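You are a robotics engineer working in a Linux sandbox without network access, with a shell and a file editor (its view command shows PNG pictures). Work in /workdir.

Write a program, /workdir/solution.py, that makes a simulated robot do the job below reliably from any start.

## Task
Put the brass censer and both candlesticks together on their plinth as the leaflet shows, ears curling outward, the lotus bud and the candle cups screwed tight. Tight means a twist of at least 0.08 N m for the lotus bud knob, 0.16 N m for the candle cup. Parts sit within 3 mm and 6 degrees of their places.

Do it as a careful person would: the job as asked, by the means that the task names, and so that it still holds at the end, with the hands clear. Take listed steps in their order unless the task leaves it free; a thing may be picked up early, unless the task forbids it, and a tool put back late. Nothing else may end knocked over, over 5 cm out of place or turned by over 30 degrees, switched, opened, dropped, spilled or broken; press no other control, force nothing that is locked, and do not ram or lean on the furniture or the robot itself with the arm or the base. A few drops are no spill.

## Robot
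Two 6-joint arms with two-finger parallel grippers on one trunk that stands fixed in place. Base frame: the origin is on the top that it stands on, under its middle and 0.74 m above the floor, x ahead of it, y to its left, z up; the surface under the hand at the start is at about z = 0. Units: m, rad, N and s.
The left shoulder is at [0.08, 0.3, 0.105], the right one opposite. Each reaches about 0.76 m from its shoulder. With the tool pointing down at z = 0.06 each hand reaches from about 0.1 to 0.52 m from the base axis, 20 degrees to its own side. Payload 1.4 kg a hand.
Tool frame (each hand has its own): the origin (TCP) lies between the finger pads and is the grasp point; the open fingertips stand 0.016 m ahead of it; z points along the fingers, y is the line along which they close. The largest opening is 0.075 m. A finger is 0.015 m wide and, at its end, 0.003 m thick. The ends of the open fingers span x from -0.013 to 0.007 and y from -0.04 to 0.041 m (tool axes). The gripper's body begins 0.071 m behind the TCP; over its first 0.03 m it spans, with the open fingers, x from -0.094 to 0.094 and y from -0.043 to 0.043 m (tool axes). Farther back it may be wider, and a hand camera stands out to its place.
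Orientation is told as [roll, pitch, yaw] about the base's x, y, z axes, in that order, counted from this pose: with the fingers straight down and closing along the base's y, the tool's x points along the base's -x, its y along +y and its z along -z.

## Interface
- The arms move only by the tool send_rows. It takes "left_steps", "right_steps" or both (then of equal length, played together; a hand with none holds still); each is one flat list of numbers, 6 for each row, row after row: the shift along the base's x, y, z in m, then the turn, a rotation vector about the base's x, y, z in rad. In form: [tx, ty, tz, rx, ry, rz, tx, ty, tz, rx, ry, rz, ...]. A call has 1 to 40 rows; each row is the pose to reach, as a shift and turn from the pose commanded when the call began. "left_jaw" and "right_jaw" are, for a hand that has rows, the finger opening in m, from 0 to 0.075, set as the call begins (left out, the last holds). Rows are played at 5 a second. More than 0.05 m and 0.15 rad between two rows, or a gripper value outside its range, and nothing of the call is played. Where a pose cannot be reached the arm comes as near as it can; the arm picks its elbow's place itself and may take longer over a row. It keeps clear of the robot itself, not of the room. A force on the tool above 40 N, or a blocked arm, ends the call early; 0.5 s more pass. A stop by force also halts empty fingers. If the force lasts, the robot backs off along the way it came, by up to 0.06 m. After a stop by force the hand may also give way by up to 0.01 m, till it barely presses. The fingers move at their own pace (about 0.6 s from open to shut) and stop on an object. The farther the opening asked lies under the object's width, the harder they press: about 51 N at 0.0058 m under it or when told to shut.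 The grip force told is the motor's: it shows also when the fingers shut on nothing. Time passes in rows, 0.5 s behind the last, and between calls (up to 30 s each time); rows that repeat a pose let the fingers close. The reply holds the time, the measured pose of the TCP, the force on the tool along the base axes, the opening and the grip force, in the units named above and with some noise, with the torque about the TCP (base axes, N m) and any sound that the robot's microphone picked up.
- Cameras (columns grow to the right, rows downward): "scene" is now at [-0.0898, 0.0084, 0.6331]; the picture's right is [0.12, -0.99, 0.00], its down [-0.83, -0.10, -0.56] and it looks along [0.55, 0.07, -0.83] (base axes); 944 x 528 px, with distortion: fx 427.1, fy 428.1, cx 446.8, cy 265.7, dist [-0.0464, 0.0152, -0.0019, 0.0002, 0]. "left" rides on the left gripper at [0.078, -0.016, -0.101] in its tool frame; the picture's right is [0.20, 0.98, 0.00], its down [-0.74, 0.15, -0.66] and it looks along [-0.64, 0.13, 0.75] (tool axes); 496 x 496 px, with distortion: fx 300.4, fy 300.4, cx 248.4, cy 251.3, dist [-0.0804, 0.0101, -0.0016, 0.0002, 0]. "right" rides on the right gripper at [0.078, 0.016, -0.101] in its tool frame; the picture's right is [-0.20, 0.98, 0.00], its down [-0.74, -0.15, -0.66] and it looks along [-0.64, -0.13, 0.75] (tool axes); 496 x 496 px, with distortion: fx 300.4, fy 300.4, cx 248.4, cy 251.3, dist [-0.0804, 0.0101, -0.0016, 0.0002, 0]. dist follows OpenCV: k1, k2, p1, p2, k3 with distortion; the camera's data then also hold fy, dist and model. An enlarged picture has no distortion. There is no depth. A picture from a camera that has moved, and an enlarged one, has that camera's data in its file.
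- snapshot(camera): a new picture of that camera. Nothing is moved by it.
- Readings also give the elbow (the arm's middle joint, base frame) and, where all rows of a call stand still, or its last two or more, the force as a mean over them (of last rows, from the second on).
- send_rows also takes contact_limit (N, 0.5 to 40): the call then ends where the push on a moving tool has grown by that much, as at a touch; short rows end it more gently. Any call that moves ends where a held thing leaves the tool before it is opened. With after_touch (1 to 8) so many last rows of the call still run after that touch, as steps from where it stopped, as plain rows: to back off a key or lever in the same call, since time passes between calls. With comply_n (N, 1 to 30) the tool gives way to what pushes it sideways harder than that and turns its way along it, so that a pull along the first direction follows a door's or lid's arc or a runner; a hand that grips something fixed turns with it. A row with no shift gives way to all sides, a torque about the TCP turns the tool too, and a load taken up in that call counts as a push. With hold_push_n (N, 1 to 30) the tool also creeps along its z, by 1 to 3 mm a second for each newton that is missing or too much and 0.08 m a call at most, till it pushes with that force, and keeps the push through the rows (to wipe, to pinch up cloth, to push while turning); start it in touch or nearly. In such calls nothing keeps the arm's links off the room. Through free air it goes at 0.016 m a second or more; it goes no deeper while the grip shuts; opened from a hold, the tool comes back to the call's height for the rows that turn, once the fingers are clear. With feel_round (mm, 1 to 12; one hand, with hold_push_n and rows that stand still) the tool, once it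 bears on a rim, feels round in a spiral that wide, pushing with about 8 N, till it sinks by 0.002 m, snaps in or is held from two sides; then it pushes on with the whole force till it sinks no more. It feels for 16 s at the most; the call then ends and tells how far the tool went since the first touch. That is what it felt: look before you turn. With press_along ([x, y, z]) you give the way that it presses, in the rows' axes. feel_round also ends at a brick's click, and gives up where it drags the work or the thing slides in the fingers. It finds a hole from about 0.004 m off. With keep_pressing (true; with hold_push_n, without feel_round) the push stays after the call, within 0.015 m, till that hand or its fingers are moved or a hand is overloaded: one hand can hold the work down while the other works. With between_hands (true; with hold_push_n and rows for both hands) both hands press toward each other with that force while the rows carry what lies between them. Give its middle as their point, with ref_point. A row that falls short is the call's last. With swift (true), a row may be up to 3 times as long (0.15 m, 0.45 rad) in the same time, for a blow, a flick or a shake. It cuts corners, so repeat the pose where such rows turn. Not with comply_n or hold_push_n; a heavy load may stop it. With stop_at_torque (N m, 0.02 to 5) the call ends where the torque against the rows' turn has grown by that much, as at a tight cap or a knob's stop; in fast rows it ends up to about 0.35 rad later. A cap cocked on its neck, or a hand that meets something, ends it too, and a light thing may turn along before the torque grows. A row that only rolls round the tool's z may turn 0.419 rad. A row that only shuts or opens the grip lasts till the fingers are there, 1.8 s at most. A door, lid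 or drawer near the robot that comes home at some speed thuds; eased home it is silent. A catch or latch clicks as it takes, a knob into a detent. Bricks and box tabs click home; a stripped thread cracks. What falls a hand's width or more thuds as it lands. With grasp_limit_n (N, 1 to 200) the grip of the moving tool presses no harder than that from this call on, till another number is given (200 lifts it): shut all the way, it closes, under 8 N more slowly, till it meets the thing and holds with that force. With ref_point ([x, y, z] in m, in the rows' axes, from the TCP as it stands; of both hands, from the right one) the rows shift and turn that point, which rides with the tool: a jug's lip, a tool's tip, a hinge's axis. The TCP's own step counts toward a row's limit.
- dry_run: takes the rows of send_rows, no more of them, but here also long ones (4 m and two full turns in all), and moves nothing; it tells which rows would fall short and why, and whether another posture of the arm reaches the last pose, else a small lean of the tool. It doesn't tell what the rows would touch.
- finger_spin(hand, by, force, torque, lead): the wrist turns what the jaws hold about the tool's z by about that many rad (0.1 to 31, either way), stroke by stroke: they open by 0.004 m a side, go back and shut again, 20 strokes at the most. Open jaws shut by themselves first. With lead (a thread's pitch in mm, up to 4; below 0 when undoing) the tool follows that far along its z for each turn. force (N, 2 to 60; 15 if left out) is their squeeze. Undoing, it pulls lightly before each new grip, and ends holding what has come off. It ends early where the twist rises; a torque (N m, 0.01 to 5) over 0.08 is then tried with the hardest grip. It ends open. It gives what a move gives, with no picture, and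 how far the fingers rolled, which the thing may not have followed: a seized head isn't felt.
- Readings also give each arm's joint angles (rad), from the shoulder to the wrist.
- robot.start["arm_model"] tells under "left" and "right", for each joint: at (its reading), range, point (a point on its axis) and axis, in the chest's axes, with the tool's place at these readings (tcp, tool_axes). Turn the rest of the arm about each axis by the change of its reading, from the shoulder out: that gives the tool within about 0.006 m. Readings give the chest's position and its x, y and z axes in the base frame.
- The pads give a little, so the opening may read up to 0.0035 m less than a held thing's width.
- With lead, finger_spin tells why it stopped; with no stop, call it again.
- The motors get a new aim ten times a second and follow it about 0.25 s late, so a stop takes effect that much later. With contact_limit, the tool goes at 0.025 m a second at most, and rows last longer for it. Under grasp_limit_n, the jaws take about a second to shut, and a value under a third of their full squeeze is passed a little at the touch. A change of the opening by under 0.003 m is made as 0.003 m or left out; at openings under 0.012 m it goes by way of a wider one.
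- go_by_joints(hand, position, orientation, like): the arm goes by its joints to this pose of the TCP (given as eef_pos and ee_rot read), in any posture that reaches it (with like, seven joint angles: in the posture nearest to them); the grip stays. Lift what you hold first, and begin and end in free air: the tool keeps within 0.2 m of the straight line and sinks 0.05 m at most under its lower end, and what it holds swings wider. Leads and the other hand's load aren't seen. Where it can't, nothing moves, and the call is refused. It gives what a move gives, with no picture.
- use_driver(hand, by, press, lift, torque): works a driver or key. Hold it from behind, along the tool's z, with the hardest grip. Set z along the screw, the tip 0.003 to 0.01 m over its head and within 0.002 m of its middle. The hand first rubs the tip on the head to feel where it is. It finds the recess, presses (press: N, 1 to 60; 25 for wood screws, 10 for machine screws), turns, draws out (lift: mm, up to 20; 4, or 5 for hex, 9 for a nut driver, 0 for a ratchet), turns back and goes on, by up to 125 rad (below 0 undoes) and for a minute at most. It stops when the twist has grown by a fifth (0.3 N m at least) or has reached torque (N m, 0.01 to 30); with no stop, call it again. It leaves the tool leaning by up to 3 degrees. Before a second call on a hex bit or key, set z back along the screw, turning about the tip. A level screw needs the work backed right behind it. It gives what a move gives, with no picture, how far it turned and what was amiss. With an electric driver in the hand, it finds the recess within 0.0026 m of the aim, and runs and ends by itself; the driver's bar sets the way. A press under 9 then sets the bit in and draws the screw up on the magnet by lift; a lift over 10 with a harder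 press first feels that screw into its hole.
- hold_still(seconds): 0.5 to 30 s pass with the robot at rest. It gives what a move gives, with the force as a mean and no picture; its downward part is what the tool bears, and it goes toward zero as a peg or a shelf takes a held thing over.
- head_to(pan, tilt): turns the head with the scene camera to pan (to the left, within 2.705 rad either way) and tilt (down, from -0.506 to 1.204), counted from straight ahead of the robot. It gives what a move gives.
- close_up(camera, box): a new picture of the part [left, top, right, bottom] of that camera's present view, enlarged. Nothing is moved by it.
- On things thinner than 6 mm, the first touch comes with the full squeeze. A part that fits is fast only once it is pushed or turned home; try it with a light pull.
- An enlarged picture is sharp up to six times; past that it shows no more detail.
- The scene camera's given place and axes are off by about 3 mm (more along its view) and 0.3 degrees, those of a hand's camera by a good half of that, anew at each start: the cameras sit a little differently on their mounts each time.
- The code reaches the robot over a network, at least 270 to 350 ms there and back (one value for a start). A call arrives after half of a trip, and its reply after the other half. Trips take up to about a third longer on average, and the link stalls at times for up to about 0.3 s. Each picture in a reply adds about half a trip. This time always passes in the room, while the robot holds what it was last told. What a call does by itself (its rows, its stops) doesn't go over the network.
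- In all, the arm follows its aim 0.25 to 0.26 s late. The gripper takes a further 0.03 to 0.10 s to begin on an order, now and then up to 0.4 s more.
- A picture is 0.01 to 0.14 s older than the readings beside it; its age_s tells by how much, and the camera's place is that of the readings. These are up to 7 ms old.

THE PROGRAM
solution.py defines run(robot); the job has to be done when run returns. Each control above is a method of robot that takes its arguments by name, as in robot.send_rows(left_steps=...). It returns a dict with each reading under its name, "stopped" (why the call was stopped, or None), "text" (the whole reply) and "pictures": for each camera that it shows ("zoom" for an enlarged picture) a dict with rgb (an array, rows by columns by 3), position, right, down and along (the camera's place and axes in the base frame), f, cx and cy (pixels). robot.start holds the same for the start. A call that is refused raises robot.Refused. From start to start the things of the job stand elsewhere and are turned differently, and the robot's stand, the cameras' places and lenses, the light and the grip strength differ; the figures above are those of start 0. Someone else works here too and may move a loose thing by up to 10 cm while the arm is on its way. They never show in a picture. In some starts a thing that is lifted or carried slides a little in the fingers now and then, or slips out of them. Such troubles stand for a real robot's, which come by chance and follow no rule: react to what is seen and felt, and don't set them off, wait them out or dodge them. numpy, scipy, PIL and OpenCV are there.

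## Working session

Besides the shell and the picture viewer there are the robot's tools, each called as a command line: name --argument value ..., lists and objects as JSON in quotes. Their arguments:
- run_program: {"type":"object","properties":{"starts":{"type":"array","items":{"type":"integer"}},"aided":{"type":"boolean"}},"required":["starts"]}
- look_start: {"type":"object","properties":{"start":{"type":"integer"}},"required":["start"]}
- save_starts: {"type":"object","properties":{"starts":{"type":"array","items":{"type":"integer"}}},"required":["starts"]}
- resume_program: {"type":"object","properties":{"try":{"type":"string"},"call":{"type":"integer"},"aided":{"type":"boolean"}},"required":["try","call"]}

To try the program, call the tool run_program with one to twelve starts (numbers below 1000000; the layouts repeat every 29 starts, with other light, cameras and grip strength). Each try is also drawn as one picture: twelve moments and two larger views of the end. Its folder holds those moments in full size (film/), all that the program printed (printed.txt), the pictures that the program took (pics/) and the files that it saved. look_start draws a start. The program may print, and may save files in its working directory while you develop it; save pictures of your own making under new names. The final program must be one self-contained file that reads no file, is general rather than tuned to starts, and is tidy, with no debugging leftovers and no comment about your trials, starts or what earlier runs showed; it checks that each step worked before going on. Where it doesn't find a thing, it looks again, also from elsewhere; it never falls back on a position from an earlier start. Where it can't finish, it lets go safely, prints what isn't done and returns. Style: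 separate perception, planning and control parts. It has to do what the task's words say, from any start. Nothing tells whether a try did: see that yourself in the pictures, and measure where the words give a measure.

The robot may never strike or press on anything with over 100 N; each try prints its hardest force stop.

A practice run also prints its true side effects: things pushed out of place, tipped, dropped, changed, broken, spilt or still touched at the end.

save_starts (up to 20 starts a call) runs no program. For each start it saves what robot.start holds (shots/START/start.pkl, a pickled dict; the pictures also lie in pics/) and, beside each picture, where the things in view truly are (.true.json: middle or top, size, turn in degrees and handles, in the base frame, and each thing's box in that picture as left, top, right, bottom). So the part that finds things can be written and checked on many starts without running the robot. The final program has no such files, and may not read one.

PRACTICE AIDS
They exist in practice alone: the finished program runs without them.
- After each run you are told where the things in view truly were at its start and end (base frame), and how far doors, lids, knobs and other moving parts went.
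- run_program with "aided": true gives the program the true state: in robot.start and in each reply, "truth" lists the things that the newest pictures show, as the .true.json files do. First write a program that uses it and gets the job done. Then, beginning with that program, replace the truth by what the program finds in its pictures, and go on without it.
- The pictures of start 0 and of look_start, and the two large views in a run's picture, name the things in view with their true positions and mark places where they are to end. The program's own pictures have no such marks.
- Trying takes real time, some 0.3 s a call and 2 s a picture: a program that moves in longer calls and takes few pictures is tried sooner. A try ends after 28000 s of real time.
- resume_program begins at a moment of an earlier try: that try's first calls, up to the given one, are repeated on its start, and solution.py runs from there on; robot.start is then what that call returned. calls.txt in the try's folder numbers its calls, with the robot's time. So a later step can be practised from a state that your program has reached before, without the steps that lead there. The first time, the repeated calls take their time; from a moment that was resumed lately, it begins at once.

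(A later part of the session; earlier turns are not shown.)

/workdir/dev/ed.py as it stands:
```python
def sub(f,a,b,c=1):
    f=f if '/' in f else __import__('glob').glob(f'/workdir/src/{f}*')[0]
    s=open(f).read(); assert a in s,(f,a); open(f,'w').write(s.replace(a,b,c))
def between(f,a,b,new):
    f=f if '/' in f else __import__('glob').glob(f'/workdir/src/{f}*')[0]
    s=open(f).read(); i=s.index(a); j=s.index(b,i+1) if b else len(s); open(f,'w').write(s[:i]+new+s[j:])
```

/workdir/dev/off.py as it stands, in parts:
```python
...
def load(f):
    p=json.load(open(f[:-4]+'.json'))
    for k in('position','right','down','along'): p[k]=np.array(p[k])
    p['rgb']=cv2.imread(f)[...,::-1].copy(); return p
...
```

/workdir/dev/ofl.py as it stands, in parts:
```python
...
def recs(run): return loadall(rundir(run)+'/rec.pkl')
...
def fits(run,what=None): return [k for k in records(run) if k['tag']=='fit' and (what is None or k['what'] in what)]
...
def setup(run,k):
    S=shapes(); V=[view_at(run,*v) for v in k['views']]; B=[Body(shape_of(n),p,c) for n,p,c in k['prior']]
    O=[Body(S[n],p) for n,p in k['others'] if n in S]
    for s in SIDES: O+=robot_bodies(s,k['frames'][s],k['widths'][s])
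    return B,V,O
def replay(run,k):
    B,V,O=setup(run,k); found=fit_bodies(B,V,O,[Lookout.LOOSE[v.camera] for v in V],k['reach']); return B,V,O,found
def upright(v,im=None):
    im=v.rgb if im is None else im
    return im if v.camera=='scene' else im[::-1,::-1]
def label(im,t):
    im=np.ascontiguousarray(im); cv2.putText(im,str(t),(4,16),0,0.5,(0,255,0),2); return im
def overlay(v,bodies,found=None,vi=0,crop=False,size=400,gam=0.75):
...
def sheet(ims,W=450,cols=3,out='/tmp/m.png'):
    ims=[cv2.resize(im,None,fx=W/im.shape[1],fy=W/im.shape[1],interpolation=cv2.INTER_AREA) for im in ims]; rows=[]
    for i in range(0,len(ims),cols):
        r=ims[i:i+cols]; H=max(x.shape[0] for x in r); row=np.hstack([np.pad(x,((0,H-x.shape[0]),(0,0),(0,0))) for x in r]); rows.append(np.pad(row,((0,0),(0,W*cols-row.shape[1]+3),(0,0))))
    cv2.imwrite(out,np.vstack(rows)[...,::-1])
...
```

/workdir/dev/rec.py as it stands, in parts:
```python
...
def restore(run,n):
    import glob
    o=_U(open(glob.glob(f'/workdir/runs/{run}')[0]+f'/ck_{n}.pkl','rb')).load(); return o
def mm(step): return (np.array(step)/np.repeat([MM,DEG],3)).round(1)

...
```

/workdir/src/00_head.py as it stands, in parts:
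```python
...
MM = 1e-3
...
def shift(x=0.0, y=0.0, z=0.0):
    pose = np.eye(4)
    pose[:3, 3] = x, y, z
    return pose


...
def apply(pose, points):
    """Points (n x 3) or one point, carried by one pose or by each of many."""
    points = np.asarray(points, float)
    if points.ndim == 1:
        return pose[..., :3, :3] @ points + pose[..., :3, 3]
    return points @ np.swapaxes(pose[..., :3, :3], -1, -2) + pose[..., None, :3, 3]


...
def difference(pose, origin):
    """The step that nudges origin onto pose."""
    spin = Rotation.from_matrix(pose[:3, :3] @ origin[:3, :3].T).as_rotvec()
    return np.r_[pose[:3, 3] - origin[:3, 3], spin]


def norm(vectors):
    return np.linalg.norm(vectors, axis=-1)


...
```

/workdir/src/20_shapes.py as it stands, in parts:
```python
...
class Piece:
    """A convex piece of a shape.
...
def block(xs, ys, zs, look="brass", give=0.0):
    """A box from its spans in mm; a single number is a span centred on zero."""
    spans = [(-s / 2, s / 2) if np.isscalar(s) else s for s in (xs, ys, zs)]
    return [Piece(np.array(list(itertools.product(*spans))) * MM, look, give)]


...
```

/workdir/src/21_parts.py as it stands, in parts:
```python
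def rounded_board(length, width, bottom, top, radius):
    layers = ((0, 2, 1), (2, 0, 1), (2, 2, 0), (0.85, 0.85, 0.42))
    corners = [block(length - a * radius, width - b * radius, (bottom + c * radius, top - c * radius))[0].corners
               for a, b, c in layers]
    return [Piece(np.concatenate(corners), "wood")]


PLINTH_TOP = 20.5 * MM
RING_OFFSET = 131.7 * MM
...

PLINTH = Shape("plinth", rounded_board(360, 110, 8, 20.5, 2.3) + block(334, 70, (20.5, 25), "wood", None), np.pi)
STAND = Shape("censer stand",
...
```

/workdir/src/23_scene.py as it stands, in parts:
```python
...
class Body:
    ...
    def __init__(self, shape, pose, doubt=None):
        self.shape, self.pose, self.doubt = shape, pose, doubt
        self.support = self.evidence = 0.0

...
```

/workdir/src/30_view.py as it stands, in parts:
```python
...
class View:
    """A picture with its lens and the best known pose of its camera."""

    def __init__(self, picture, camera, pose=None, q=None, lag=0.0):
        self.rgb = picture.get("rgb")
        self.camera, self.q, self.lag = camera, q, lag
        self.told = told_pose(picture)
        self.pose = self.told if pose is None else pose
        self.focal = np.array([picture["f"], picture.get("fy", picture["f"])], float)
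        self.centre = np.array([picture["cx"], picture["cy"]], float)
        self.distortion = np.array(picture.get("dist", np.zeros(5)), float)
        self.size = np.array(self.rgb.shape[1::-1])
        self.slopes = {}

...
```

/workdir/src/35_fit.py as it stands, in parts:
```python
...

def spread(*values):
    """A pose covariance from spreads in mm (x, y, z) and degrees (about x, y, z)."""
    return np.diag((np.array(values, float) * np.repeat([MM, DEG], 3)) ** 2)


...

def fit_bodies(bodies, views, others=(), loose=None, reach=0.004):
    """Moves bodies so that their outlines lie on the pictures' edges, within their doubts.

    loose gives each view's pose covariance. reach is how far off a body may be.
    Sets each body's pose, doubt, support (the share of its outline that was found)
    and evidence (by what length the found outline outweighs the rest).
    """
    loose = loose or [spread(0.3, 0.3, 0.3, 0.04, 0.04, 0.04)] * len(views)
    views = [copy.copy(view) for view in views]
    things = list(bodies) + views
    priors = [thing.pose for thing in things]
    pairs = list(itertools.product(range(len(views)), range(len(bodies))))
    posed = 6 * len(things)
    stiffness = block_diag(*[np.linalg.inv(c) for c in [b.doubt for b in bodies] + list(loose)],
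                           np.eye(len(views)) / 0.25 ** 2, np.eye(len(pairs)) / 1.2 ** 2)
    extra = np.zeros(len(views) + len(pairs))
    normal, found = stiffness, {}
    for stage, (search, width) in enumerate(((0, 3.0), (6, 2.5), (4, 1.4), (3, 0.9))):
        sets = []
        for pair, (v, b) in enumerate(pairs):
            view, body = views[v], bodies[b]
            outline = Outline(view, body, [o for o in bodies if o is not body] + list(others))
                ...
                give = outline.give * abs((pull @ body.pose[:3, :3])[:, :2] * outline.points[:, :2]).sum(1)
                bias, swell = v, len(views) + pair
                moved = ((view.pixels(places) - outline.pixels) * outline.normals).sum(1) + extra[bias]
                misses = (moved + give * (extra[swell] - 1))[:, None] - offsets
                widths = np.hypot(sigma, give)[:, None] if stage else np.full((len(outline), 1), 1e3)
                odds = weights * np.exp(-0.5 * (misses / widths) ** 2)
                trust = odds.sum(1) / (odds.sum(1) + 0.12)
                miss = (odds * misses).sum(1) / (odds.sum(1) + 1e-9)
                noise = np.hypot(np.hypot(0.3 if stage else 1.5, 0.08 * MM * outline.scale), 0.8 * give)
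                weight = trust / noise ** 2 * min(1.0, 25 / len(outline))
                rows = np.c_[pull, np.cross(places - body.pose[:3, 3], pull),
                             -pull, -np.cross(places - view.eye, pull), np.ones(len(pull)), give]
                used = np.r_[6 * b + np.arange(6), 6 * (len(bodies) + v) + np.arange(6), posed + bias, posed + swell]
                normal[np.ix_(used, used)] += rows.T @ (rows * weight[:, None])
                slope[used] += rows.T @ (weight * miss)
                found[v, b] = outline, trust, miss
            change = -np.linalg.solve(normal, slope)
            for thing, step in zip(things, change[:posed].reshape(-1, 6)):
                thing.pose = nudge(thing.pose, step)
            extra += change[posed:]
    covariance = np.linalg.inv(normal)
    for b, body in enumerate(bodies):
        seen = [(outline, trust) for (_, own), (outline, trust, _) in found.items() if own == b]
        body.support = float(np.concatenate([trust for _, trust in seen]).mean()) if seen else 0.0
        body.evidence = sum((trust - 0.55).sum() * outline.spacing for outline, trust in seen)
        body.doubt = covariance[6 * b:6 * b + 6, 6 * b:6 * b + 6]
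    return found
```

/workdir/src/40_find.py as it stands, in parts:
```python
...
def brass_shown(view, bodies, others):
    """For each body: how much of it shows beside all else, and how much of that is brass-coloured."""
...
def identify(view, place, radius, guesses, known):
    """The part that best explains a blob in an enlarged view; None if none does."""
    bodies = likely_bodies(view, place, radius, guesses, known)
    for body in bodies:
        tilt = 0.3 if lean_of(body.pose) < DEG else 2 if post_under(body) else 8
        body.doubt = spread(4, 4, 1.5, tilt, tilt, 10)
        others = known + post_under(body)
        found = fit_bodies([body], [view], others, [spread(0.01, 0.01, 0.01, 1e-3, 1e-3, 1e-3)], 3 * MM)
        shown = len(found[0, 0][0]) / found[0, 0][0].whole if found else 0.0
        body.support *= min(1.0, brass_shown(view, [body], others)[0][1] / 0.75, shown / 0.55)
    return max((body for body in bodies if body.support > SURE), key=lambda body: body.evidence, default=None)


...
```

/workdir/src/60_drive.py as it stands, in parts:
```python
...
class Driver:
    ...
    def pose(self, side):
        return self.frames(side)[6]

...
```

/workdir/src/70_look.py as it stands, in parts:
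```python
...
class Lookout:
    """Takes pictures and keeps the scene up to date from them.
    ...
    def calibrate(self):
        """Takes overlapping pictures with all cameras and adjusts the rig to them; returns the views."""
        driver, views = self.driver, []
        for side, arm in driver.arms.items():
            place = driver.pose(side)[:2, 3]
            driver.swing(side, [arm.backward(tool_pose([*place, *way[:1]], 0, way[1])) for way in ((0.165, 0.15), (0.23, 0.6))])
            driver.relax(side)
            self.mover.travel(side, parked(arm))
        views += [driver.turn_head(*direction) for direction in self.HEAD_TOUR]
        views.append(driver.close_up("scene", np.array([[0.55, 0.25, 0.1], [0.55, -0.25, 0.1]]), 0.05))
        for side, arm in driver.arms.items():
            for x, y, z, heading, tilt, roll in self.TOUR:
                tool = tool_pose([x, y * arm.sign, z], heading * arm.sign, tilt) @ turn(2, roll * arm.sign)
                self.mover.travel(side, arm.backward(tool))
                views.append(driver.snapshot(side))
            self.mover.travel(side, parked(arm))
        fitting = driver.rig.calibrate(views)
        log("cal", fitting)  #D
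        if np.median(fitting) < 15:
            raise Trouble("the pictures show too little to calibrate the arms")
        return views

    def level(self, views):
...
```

```bash
cd /workdir && cat > /tmp/t9.py <<'E'
exec(open('/workdir/dev/ofl.py').read())
O=pickle.load(open('/workdir/runs/020_start0/servo.pkl','rb')); q0=O[0][1]; sg=np.array([1,1,-1,1,1,1])
for s,aim,qa,qj,qp,p in O[:62]:
    if not np.isnan(qp).any(): print(s,'pic',((qp-q0)*1e3*sg).round(1),'read',((qa-qp)*1e3).round(1),'joints',((qj-qp)*1e3).round(1))
E
python3 /tmp/t9.py
```

```text
0 pic [-1.   6.6  7.2  4.4 -3.2  2. ] read [-0.3 -1.7  1.1  0.8 -1.4 -1.4] joints [ 1.  -1.2  0.5  1.4 -0.6 -0. ]
4 pic [ 1.   5.6  3.5  3.5 -2.2  3. ] read [-1.8 -0.4 -1.1 -0.1 -2.1 -2. ] joints [-1.  -0.2 -1.2  1.2 -1.6 -1. ]
8 pic [ 4.4  6.   3.4  3.1 -1.3  4.3] read [-0.2 -1.6  0.9 -0.  -1.  -1. ] joints [-1.4 -0.7 -1.3  1.6 -0.5 -1.3]
12 pic [13.8 11.8 10.2  9.9 14.4 10.5] read [ 0.  -2.6  2.9 -1.6 -0.9 -1.4] joints [ 0.2 -1.4  2.5 -0.2 -0.2 -0.5]
16 pic [15.5 11.8 10.2  9.7 14.8 11.6] read [ 0.5 -1.8  2.3 -1.7  0.1 -0.8] joints [ 0.5 -1.4  0.5  0.  -0.6 -1.6]
20 pic [22.1 17.6 13.9 13.6 20.9 22.4] read [-1.  -0.1  0.2  0.7 -1.4 -2.2] joints [-1.1 -1.2  0.1  1.1  0.3 -1.4]
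16 pic [19.9 17.  13.9 14.  20.6 22.2] read [-2.2 -0.6  0.7  0.1 -1.8 -1.5] joints [-2.9 -0.7 -0.8  0.8 -1.4 -1.2]
12 pic [19.9 17.  14.3 14.2 20.7 22.2] read [-1.1 -1.   1.4 -1.1 -2.3 -2.2] joints [-0.9 -0.6 -0.4  0.5 -1.5 -1.2]
8 pic [15.1 14.7 13.3 10.7 14.8 12.9] read [-0.7 -0.6  0.8 -0.3 -2.6 -1.8] joints [-1.1 -0.3 -0.4  1.  -0.6 -0.9]
4 pic [ 9.9 13.2 14.  10.6 11.6  8.9] read [-1.  -2.6  2.9 -1.  -1.  -2. ] joints [-0.9 -2.8  0.3  1.2 -1.4 -1.9]
0 pic [0.2 6.5 6.8 5.6 1.7 5.4] read [ 1.3 -1.5  0.6  0.7  0.4 -0.5] joints [ 1.8 -3.2  0.1  0.2  0.5 -0.4]
-4 pic [-5.1  2.7  4.8  2.  -5.3 -3.8] read [-0.3 -1.   1.1 -0.1 -0.2 -0.4] joints [ 0.1 -0.4  0.1  0.8 -1.5 -1.2]
-8 pic [-10.1  -2.6  -2.   -3.3  -7.4  -6. ] read [ 0.6 -0.2 -0.7  1.9 -0.1 -0.6] joints [ 1.1 -1.   0.3  1.   0.6 -1. ]
-12 pic [-11.9  -4.   -3.7  -3.2  -7.9  -6.9] read [ 0.1 -1.3  0.4  1.4 -1.1 -1.3] joints [-0.1 -0.6  0.6  0.9 -0.9 -2.1]
-16 pic [-15.8  -5.   -4.7  -4.6 -13.3 -15. ] read [-0.4 -0.6  0.6 -0.1 -1.1 -1.9] joints [-0.2  0.4 -0.4  0.3 -0.5 -1. ]
-20 pic [-19.2 -10.1  -9.2  -9.6 -15.5 -17.9] read [-0.7 -1.3  0.8  1.1 -1.4 -1.7] joints [ 0.2 -1.5  0.1  2.3 -0.3 -1.1]
-16 pic [-19.2 -10.4  -9.4  -9.3 -15.4 -17.9] read [-0.7 -1.   0.6  0.9 -1.4 -1.7] joints [ 0.2 -1.2 -0.1  2.1 -0.4 -1.1]
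-12 pic [-16.1 -11.7 -11.1  -8.7 -14.6 -16.9] read [ 0.8 -2.1  2.6 -1.   0.1  0. ] joints [ 0.1 -1.9  0.2  1.5 -1.2 -0.1]
-8 pic [-14.6 -10.9 -11.   -8.7 -14.3 -16.5] read [ 0.4 -1.8  1.8 -0.3 -0.8 -1.1] joints [ 0.6 -0.7  0.3  1.4  0.5 -0.5]
-4 pic [-7.2 -1.7 -4.4 -3.6 -7.3 -5.2] read [ 1.  -2.4  2.2 -0.9  0.3  0.5] joints [ 0.2 -1.9 -0.1  1.4  0.5  0.2]
0 pic [-3.7 -1.3 -3.3 -3.3 -5.6 -2.8] read [-0.1 -2.7  3.3 -1.2 -1.1 -1.6] joints [ 0.7 -2.3  1.   1.   0.8 -0.2]
4 pic [ 4.  -0.6 -4.5 -4.  -0.4  2.9] read [ 0.3 -1.  -0.1  1.2  0.9 -1.1] joints [-1.  -1.  -0.2  1.7  0.6 -0.9]
8 pic [4.  5.6 4.8 5.6 1.5 7.2] read [-0.5 -0.7 -0.7  2.  -0.1 -0.6] joints [-1.  -2.2  0.1  0.1  0.7 -0.2]
12 pic [10.7  8.3  4.9  5.6  6.4 13.2] read [ 0.2 -2.1  2.2 -1.1 -0.2 -0.9] joints [-0.7 -0.9  0.2  0.1 -1.2 -1.2]
16 pic [15.5 15.1 10.6 11.  17.9 17.2] read [-2.5 -0.3 -0.2  1.1 -2.2 -1.7] joints [-1.5 -0.7  0.9  0.7 -0.7 -1.2]
20 pic [17.8 16.  11.6 11.  17.9 18. ] read [ 1.8 -1.3  0.4  1.7  1.7  1.2] joints [ 1.2 -1.6  1.9  0.7 -0.7 -1. ]
12 pic [15.8 18.1 13.4 11.2 17.9 18.3] read [-0.8 -2.3  1.1  1.4  0.1 -1.2] joints [-1.8 -1.7 -0.3  1.5 -0.7 -1.3]
4 pic [ 9.9  6.3  4.1  4.9 12.2  9.3] read [ 1.2 -0.9  2.  -1.1 -0.1 -0.7] joints [ 0.1 -1.   1.4 -0.1 -0.  -0.3]
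-4 pic [-1.5 -1.6 -1.4 -0.7 -3.3 -1.4] read [ 2.6 -2.4  2.3 -0.9  0.1 -0.1] joints [ 3.5 -2.   0.9 -0.6 -0.5 -0.6]
-12 pic [-4.1 -5.2 -3.7 -3.7 -4.2 -2.3] read [ 0.4 -2.2  1.2  1.2 -0.2 -0.5] joints [ 1.1 -1.4  0.6  1.4  0.4 -0.7]
-20 pic [-13.1 -13.4  -9.7  -7.9 -11.4 -13. ] read [-0.7 -0.5  1.3 -1.1 -0.9 -1.2] joints [-0.9 -0.2  1.6  0.7 -0.4 -1. ]
```

```bash
cd /workdir && cat dev/ed.py && cat > /tmp/e1.py <<'E'
exec(open('/workdir/dev/ed.py').read())
# plinth in lengthwise pieces
between('21','def rounded_board','PLINTH_TOP =','''def rounded_board(length, width, bottom, top, radius, count):
    """A board with rounded edges, in count pieces along x."""
    layers = ((0, 2, 1), (2, 0, 1), (2, 2, 0), (0.85, 0.85, 0.42))
    corners = np.concatenate([block(length - a * radius, width - b * radius, (bottom + c * radius, top - c * radius))[0].corners
                              for a, b, c in layers])
    cuts = np.linspace(-length / 2, length / 2, count + 1) * MM
    return [Piece(np.c_[np.clip(corners[:, 0], *span), corners[:, 1:]], "wood") for span in zip(cuts, cuts[1:])]


''')
sub('21','rounded_board(360, 110, 8, 20.5, 2.3)','rounded_board(360, 110, 8, 20.5, 2.3, 7)')
sub('30','''    """A picture with its lens and the best known pose of its camera."""
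''','''    """A picture with its lens, the best known pose of its camera, and the covariance of that pose."""
''')
sub('30','''        self.pose = self.told if pose is None else pose
''','''        self.pose = self.told if pose is None else pose
        self.doubt = spread(0.3, 0.3, 0.3, 0.03, 0.03, 0.03)
''')
between('35','def fit_bodies','    things = list(bodies)','''def fit_bodies(bodies, views, others=(), reach=0.004):
    """Moves bodies and cameras, within their doubts, so that the outlines lie on the pictures' edges.

    reach is how far off a body may be. Sets each body's pose, doubt, shown (the share of its outline
    that is not hidden), support (the share of that which was found) and evidence (by what length the
    found outline outweighs the rest). Returns copies of the views with their new poses and doubts.
    """
    views = [copy.copy(view) for view in views]
''')
sub('35','''[np.linalg.inv(c) for c in [b.doubt for b in bodies] + list(loose)]''','''[np.linalg.inv(thing.doubt) for thing in things]''')
sub('35','''                noise = np.hypot(np.hypot(0.3 if stage else 1.5, 0.08 * MM * outline.scale), 0.8 * give)
                weight = trust / noise ** 2 * min(1.0, 25 / len(outline))
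''','''                noise = np.hypot(np.hypot(0.3 if stage else 1.5, ROUGHNESS[body.shape.look] * outline.scale), 0.8 * give)
                weight = trust / noise ** 2 * min(1.0, EDGE_POINTS / len(outline))
''')
between('35','    covariance = np.linalg.inv(normal)','    return found','''    covariance = np.linalg.inv(normal)
    for index, thing in enumerate(things):
        thing.doubt = covariance[6 * index:6 * index + 6, 6 * index:6 * index + 6]
    for b, body in enumerate(bodies):
        seen = [(outline, trust) for (_, own), (outline, trust) in found.items() if own == b]
        body.shown = max((len(outline) / outline.whole for outline, _ in seen), default=0.0)
        body.support = float(np.concatenate([trust for _, trust in seen]).mean()) if seen else 0.0
        body.evidence = sum((trust - 0.55).sum() * outline.spacing for outline, trust in seen)
    fit_bodies.found = {k: (*v, None) for k, v in found.items()}  #D
''')
sub('35','    return found\n','    return views\n')
sub('35','found[v, b] = outline, trust, miss','found[v, b] = outline, trust')
sub('35','def spread(*values):','''ROUGHNESS = {"brass": 0.12 * MM, "wood": 0.45 * MM}
EDGE_POINTS = 15


def spread(*values):''')
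sub('23','self.support = self.evidence = 0.0','self.shown = self.support = self.evidence = 0.0')
sub('40','''        found = fit_bodies([body], [view], others, [spread(0.01, 0.01, 0.01, 1e-3, 1e-3, 1e-3)], 3 * MM)
        shown = len(found[0, 0][0]) / found[0, 0][0].whole if found else 0.0
        body.support *= min(1.0, brass_shown(view, [body], others)[0][1] / 0.75, shown / 0.55)
''','''        fit_bodies([body], [view], others, 3 * MM)
        body.support *= min(1.0, brass_shown(view, [body], others)[0][1] / 0.75, body.shown / 0.55)
''')
E
python3 /tmp/e1.py
python3 - <<'E'
s=open('/workdir/dev/ofl.py').read()
s=s.replace("""    B,V,O=setup(run,k); found=fit_bodies(B,V,O,[Lookout.LOOSE[v.camera] for v in V],k['reach']); return B,V,O,found""",
"""    B,V,O=setup(run,k)
    for v,d in zip(V,k.get('doubts',[])): v.doubt=d
    V=fit_bodies(B,V,O,k['reach']); return B,V,O,fit_bodies.found""")
open('/workdir/dev/ofl.py','w').write(s)
E
cat > /tmp/t4.py <<'E'
exec(open('/workdir/dev/ofl.py').read())
def check(run,ck,sel,show=()):
    R={r['n']:r for r in recs(run)}; pl=restore(run,ck).scene.plinth.part.pose; ims=[]; E=[]
    def truth(n,name,near):
        c=[t for t in R[n]['reply'].get('truth',[]) if name in t['name']]
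        return min((np.array(t['centre']) for t in c),key=lambda p:norm(p-near),default=np.full(3,np.nan))
    for k in fits(run,['grip','inspect']):
        if not sel(k['n']) or len(k['prior'])<2 or k['prior'][1][0]!='plinth': continue
        B,V,O=setup(run,k); sh=B[0].shape
        if 'tp0' not in locals(): tp0=truth(k['n'],'plinth',pl[:3,3])
        tp=truth(k['n'],'plinth',pl[:3,3])
        B[1].pose=shift(*(tp-tp0)[:2])@pl; B[1].doubt=spread(0.6,0.6,0.15,0.03,0.03,0.15); p0=B[1].pose
        for v in V: v.doubt=spread(0.3,0.3,0.3,0.03,0.03,0.03) if v.camera=='scene' else spread(1.2,1.2,1.2,0.2,0.2,0.2)
        W=fit_bodies(B,V,O,k['reach']); F=fit_bodies.found
        fit=B[0].middle; t=truth(k['n'],sh.name,fit); rel=(t-tp)-(fit-apply(B[1].pose,[0,0,0.0125])); E.append(rel/MM)
        print(k['n'],sh.name[-5:],'rel err',(rel/MM).round(1),'plinth',mm(difference(B[1].pose,p0))[[0,1,5]],'hand',mm(difference(W[-1].pose,V[-1].pose)),[round(b.support,2) for b in B],[(a,len(F[a][0]),round(float(F[a][1].mean()),2)) for a in F if a[1]==1])
        if k['n'] in show: ims+=[label(overlay(v,B,F,i),v.n) for i,v in enumerate(W)]
    print('mean',np.nanmean(E,0).round(1),'std',np.nanstd(E,0).round(1))
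    if ims: sheet(ims,400,4)
check('018_start0',115,lambda n:n<260 or 280<n<316,(165,173,213,286))
E
python3 /tmp/t4.py
```

```text
def sub(f,a,b,c=1):
    f=f if '/' in f else __import__('glob').glob(f'/workdir/src/{f}*')[0]
    s=open(f).read(); assert a in s,(f,a); open(f,'w').write(s.replace(a,b,c))
def between(f,a,b,new):
    f=f if '/' in f else __import__('glob').glob(f'/workdir/src/{f}*')[0]
    s=open(f).read(); i=s.index(a); j=s.index(b,i+1) if b else len(s); open(f,'w').write(s[:i]+new+s[j:])
160 stand rel err [ 1.8 -0.5 -1.2] plinth [0.1 0.3 0. ] hand [-0.8 -1.5 -0.4  0.  -0.1  0. ] [0.85, 0.88] [((0, 1), 89, 0.87), ((1, 1), 59, 0.89)]
165 stand rel err [ 0.5 -1.5  0.6] plinth [-0.1  0.2  0.1] hand [ 0.1 -0.6 -1.3  0.1 -0.1 -0.1] [0.8, 0.83] [((0, 1), 82, 0.8), ((1, 1), 86, 0.87)]
169 stand rel err [ 1.   0.3 -1.6] plinth [0.  0.2 0. ] hand [-0.6 -1.5  0.1 -0.1 -0.   0. ] [0.84, 0.86] [((0, 1), 82, 0.84), ((1, 1), 71, 0.88)]
173 stand rel err [ 1.6 -0.4 -0.9] plinth [0.1 0.2 0. ] hand [-1.  -1.4  0.3 -0.1 -0.   0. ] [0.83, 0.87] [((0, 1), 86, 0.86), ((1, 1), 70, 0.87)]
179 stand rel err [-0.3 -2.7  1. ] plinth [-0.1  0.   0. ] hand [-0.8 -0.6 -1.1  0.   0.1 -0. ] [0.87, 0.87] [((0, 1), 74, 0.87), ((1, 1), 101, 0.88)]
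197 stand rel err [ 0.6 -0.1 -0.8] plinth [0.1 0.3 0. ] hand [-1.3 -0.1  0.  -0.   0.1 -0.1] [0.85, 0.86] [((0, 1), 102, 0.87), ((1, 1), 64, 0.83)]
202 stand rel err [ 1.4 -0.4 -0.7] plinth [ 0.1  0.2 -0. ] hand [-1.1  0.1  0.   0.   0.1  0.1] [0.83, 0.85] [((0, 1), 94, 0.88), ((1, 1), 102, 0.82)]
206 stand rel err [ 1.3  0.4 -0.6] plinth [0.2 0.4 0. ] hand [-1.6 -0.1  0.1 -0.   0.1 -0. ] [0.83, 0.84] [((0, 1), 95, 0.87), ((1, 1), 98, 0.82)]
210 stand rel err [ 1.1 -0.6 -1.3] plinth [0.2 0.3 0. ] hand [-1.5  0.2  0.4 -0.   0.2 -0.1] [0.85, 0.8] [((0, 1), 95, 0.81), ((1, 1), 103, 0.79)]
213 stand rel err [-2.5  0.4 -1.5] plinth [ 0.1  0.2 -0. ] hand [ 1.6 -0.6  0.3  0.1 -0.   0.1] [0.81, 0.81] [((0, 1), 94, 0.87), ((1, 1), 102, 0.74)]
220 stand rel err [-0.1  0.4 -0.8] plinth [ 0.1 -0.   0. ] hand [-0.8  1.2  0.8 -0.1  0.2  0.1] [0.82, 0.83] [((0, 1), 94, 0.83), ((1, 1), 98, 0.84)]
224 stand rel err [-1.7  1.  -1. ] plinth [0.3 0.1 0. ] hand [ 1.2 -0.9 -0.   0.1  0.1 -0. ] [0.85, 0.83] [((0, 1), 96, 0.86), ((1, 1), 103, 0.79)]
228 stand rel err [ 1.8 -0.7 -1.4] plinth [0.1 0.3 0. ] hand [-1.4 -0.2 -0.1 -0.   0.1  0.1] [0.83, 0.81] [((0, 1), 93, 0.81), ((1, 1), 98, 0.82)]
232 stand rel err [ 1.6  0.3 -1.2] plinth [ 0.  0. -0.] hand [-1.3 -0.2  0.3 -0.   0.2 -0.1] [0.84, 0.67] [((0, 1), 93, 0.51), ((1, 1), 100, 0.82)]
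239 stand rel err [-1.7  0.7 -1.2] plinth [0.2 0.2 0. ] hand [ 1.4 -0.9  0.4 -0.   0.   0. ] [0.84, 0.82] [((0, 1), 95, 0.87), ((1, 1), 102, 0.78)]
243 stand rel err [ 1.3 -0.5 -1.3] plinth [0.2 0.4 0. ] hand [-1.5  0.2  0.2  0.   0.1 -0.1] [0.83, 0.81] [((0, 1), 94, 0.82), ((1, 1), 102, 0.81)]
246 stand rel err [ 2.1 -0.5 -0.7] plinth [ 0.  -0.  -0.1] hand [-1.3 -0.2  0.1  0.   0.2 -0.1] [0.83, 0.72] [((0, 1), 94, 0.6), ((1, 1), 98, 0.84)]
250 stand rel err [ 0.4  0.2 -0.8] plinth [0.1 0.1 0. ] hand [-1.6  1.1  0.5 -0.2  0.2  0.1] [0.83, 0.85] [((0, 1), 95, 0.87), ((1, 1), 98, 0.83)]
256 stand rel err [ 1.8 -0.1 -1. ] plinth [ 0.1  0.4 -0. ] hand [-1.5  0.6  0.4  0.   0.2 -0.1] [0.85, 0.72] [((0, 1), 90, 0.64), ((1, 1), 98, 0.8)]
283  foot rel err [ 0.7  0.3 -1.4] plinth [-0.1  0.4 -0. ] hand [-0.6 -0.3 -0.6 -0.2  0.1  0. ] [0.8, 0.85] [((0, 1), 119, 0.84), ((1, 1), 49, 0.87)]
287  foot rel err [ 0.9  0.3 -1.3] plinth [0.2 0.4 0. ] hand [-1.  -0.2 -0.4 -0.2  0.  -0. ] [0.8, 0.85] [((0, 1), 118, 0.84), ((1, 1), 46, 0.88)]
291  foot rel err [ 1.5  0.  -1.4] plinth [ 0.3  0.4 -0. ] hand [-1.3 -0.4 -0.2 -0.2  0.1  0. ] [0.81, 0.85] [((0, 1), 118, 0.84), ((1, 1), 48, 0.87)]
298  foot rel err [ 0.7  0.7 -1.1] plinth [ 0.2  0.4 -0. ] hand [-1.  -0.7 -0.1 -0.2  0.3  0. ] [0.81, 0.85] [((0, 1), 121, 0.84), ((1, 1), 61, 0.87)]
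302  foot rel err [ 0.4  0.5 -1.5] plinth [ 0.1  0.5 -0.1] hand [-1.8 -1.6 -0.7 -0.2  0.2  0.1] [0.82, 0.85] [((0, 1), 123, 0.84), ((1, 1), 57, 0.86)]
306  foot rel err [ 0.7  0.3 -1.5] plinth [ 0.3  0.4 -0. ] hand [-1.9 -1.6 -1.  -0.2  0.2  0. ] [0.82, 0.85] [((0, 1), 124, 0.85), ((1, 1), 58, 0.87)]
310  foot rel err [ 0.2  0.3 -1.2] plinth [ 0.5  0.5 -0. ] hand [-2.5 -2.1 -1.  -0.2  0.3 -0. ] [0.81, 0.85] [((0, 1), 123, 0.84), ((1, 1), 59, 0.87)]
310  foot rel err [-1.8  4.1  2.2] plinth [0.5 0.5 0. ] hand [-2.3 -1.6 -0.7 -0.2  0.4 -0.1] [0.48, 0.85] [((0, 1), 114, 0.83), ((1, 1), 59, 0.88)]
310  foot rel err [-1.6  0.5 -0.6] plinth [0.3 0.5 0. ] hand [-1.9 -1.1 -0.4 -0.2  0.4 -0.1] [0.37, 0.82] [((0, 1), 123, 0.84), ((1, 1), 58, 0.8)]
310  foot rel err [-3.5  7.7 -5.2] plinth [0.5 0.5 0.1] hand [-2.5 -1.  -0.4 -0.2  0.4 -0.2] [0.27, 0.83] [((0, 1), 96, 0.83), ((1, 1), 65, 0.83)]
310  foot rel err [-0.4 -3.5 -2.9] plinth [0.3 0.6 0. ] hand [-0.6 -1.7 -0.7 -0.3  0.5 -0.1] [0.25, 0.8] [((0, 1), 107, 0.84), ((1, 1), 47, 0.71)]
310  foot rel err [ 0.1  0.4 -1.1] plinth [ 0.6  0.5 -0. ] hand [-2.4 -2.  -1.  -0.2  0.3 -0.1] [0.81, 0.85] [((0, 1), 123, 0.84), ((1, 1), 59, 0.87)]
310  foot rel err [-1.4  3.   2.5] plinth [0.6 0.5 0. ] hand [-2.1 -1.7 -0.8 -0.2  0.4 -0.1] [0.46, 0.86] [((0, 1), 114, 0.85), ((1, 1), 60, 0.88)]
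310  foot rel err [ 1.  -2.  -0.3] plinth [0.6 0.5 0. ] hand [-1.2 -1.8 -0.7 -0.3  0.5 -0. ] [0.39, 0.84] [((0, 1), 123, 0.85), ((1, 1), 60, 0.82)]
310  foot rel err [-3.8  4.7  7. ] plinth [0.4 0.4 0. ] hand [-2.9 -1.5 -0.9 -0.2  0.2 -0.2] [0.42, 0.84] [((0, 1), 98, 0.82), ((1, 1), 63, 0.87)]
310  foot rel err [ 1.6 -3.4  3.3] plinth [ 0.5  0.5 -0. ] hand [-0.8 -0.7 -0.6 -0.3  0.6  0. ] [0.34, 0.8] [((0, 1), 110, 0.84), ((1, 1), 58, 0.71)]
310  foot rel err [-2.9  0.6  4.1] plinth [ 0.4  0.4 -0. ] hand [-4.2 -0.9 -0.3 -0.1  0.1 -0.1] [0.73, 0.84] [((0, 1), 123, 0.85), ((1, 1), 65, 0.83)]
310  foot rel err [-3.2  0.2  3.9] plinth [ 0.2  0.2 -0. ] hand [-5.  -0.6  0.1  0.   0.1 -0.3] [0.47, 0.85] [((0, 1), 112, 0.84), ((1, 1), 61, 0.88)]
310  foot rel err [-1.4 -3.3  3.9] plinth [ 0.2  0.4 -0. ] hand [-2.3 -1.9 -0.6 -0.2  0.4 -0.1] [0.33, 0.83] [((0, 1), 125, 0.84), ((1, 1), 66, 0.81)]
310  foot rel err [-4.4  5.3  9. ] plinth [ 0.3  0.5 -0. ] hand [-3.1 -1.3 -0.4 -0.2  0.3 -0.2] [0.45, 0.84] [((0, 1), 103, 0.83), ((1, 1), 62, 0.87)]
310  foot rel err [ 0.7 -4.9  4.9] plinth [0.3 0.6 0. ] hand [-1.9 -2.3 -1.  -0.2  0.4 -0.1] [0.27, 0.84] [((0, 1), 109, 0.84), ((1, 1), 64, 0.84)]
mean [-0.1  0.2  0.1] std [1.8 2.3 2.7]
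```

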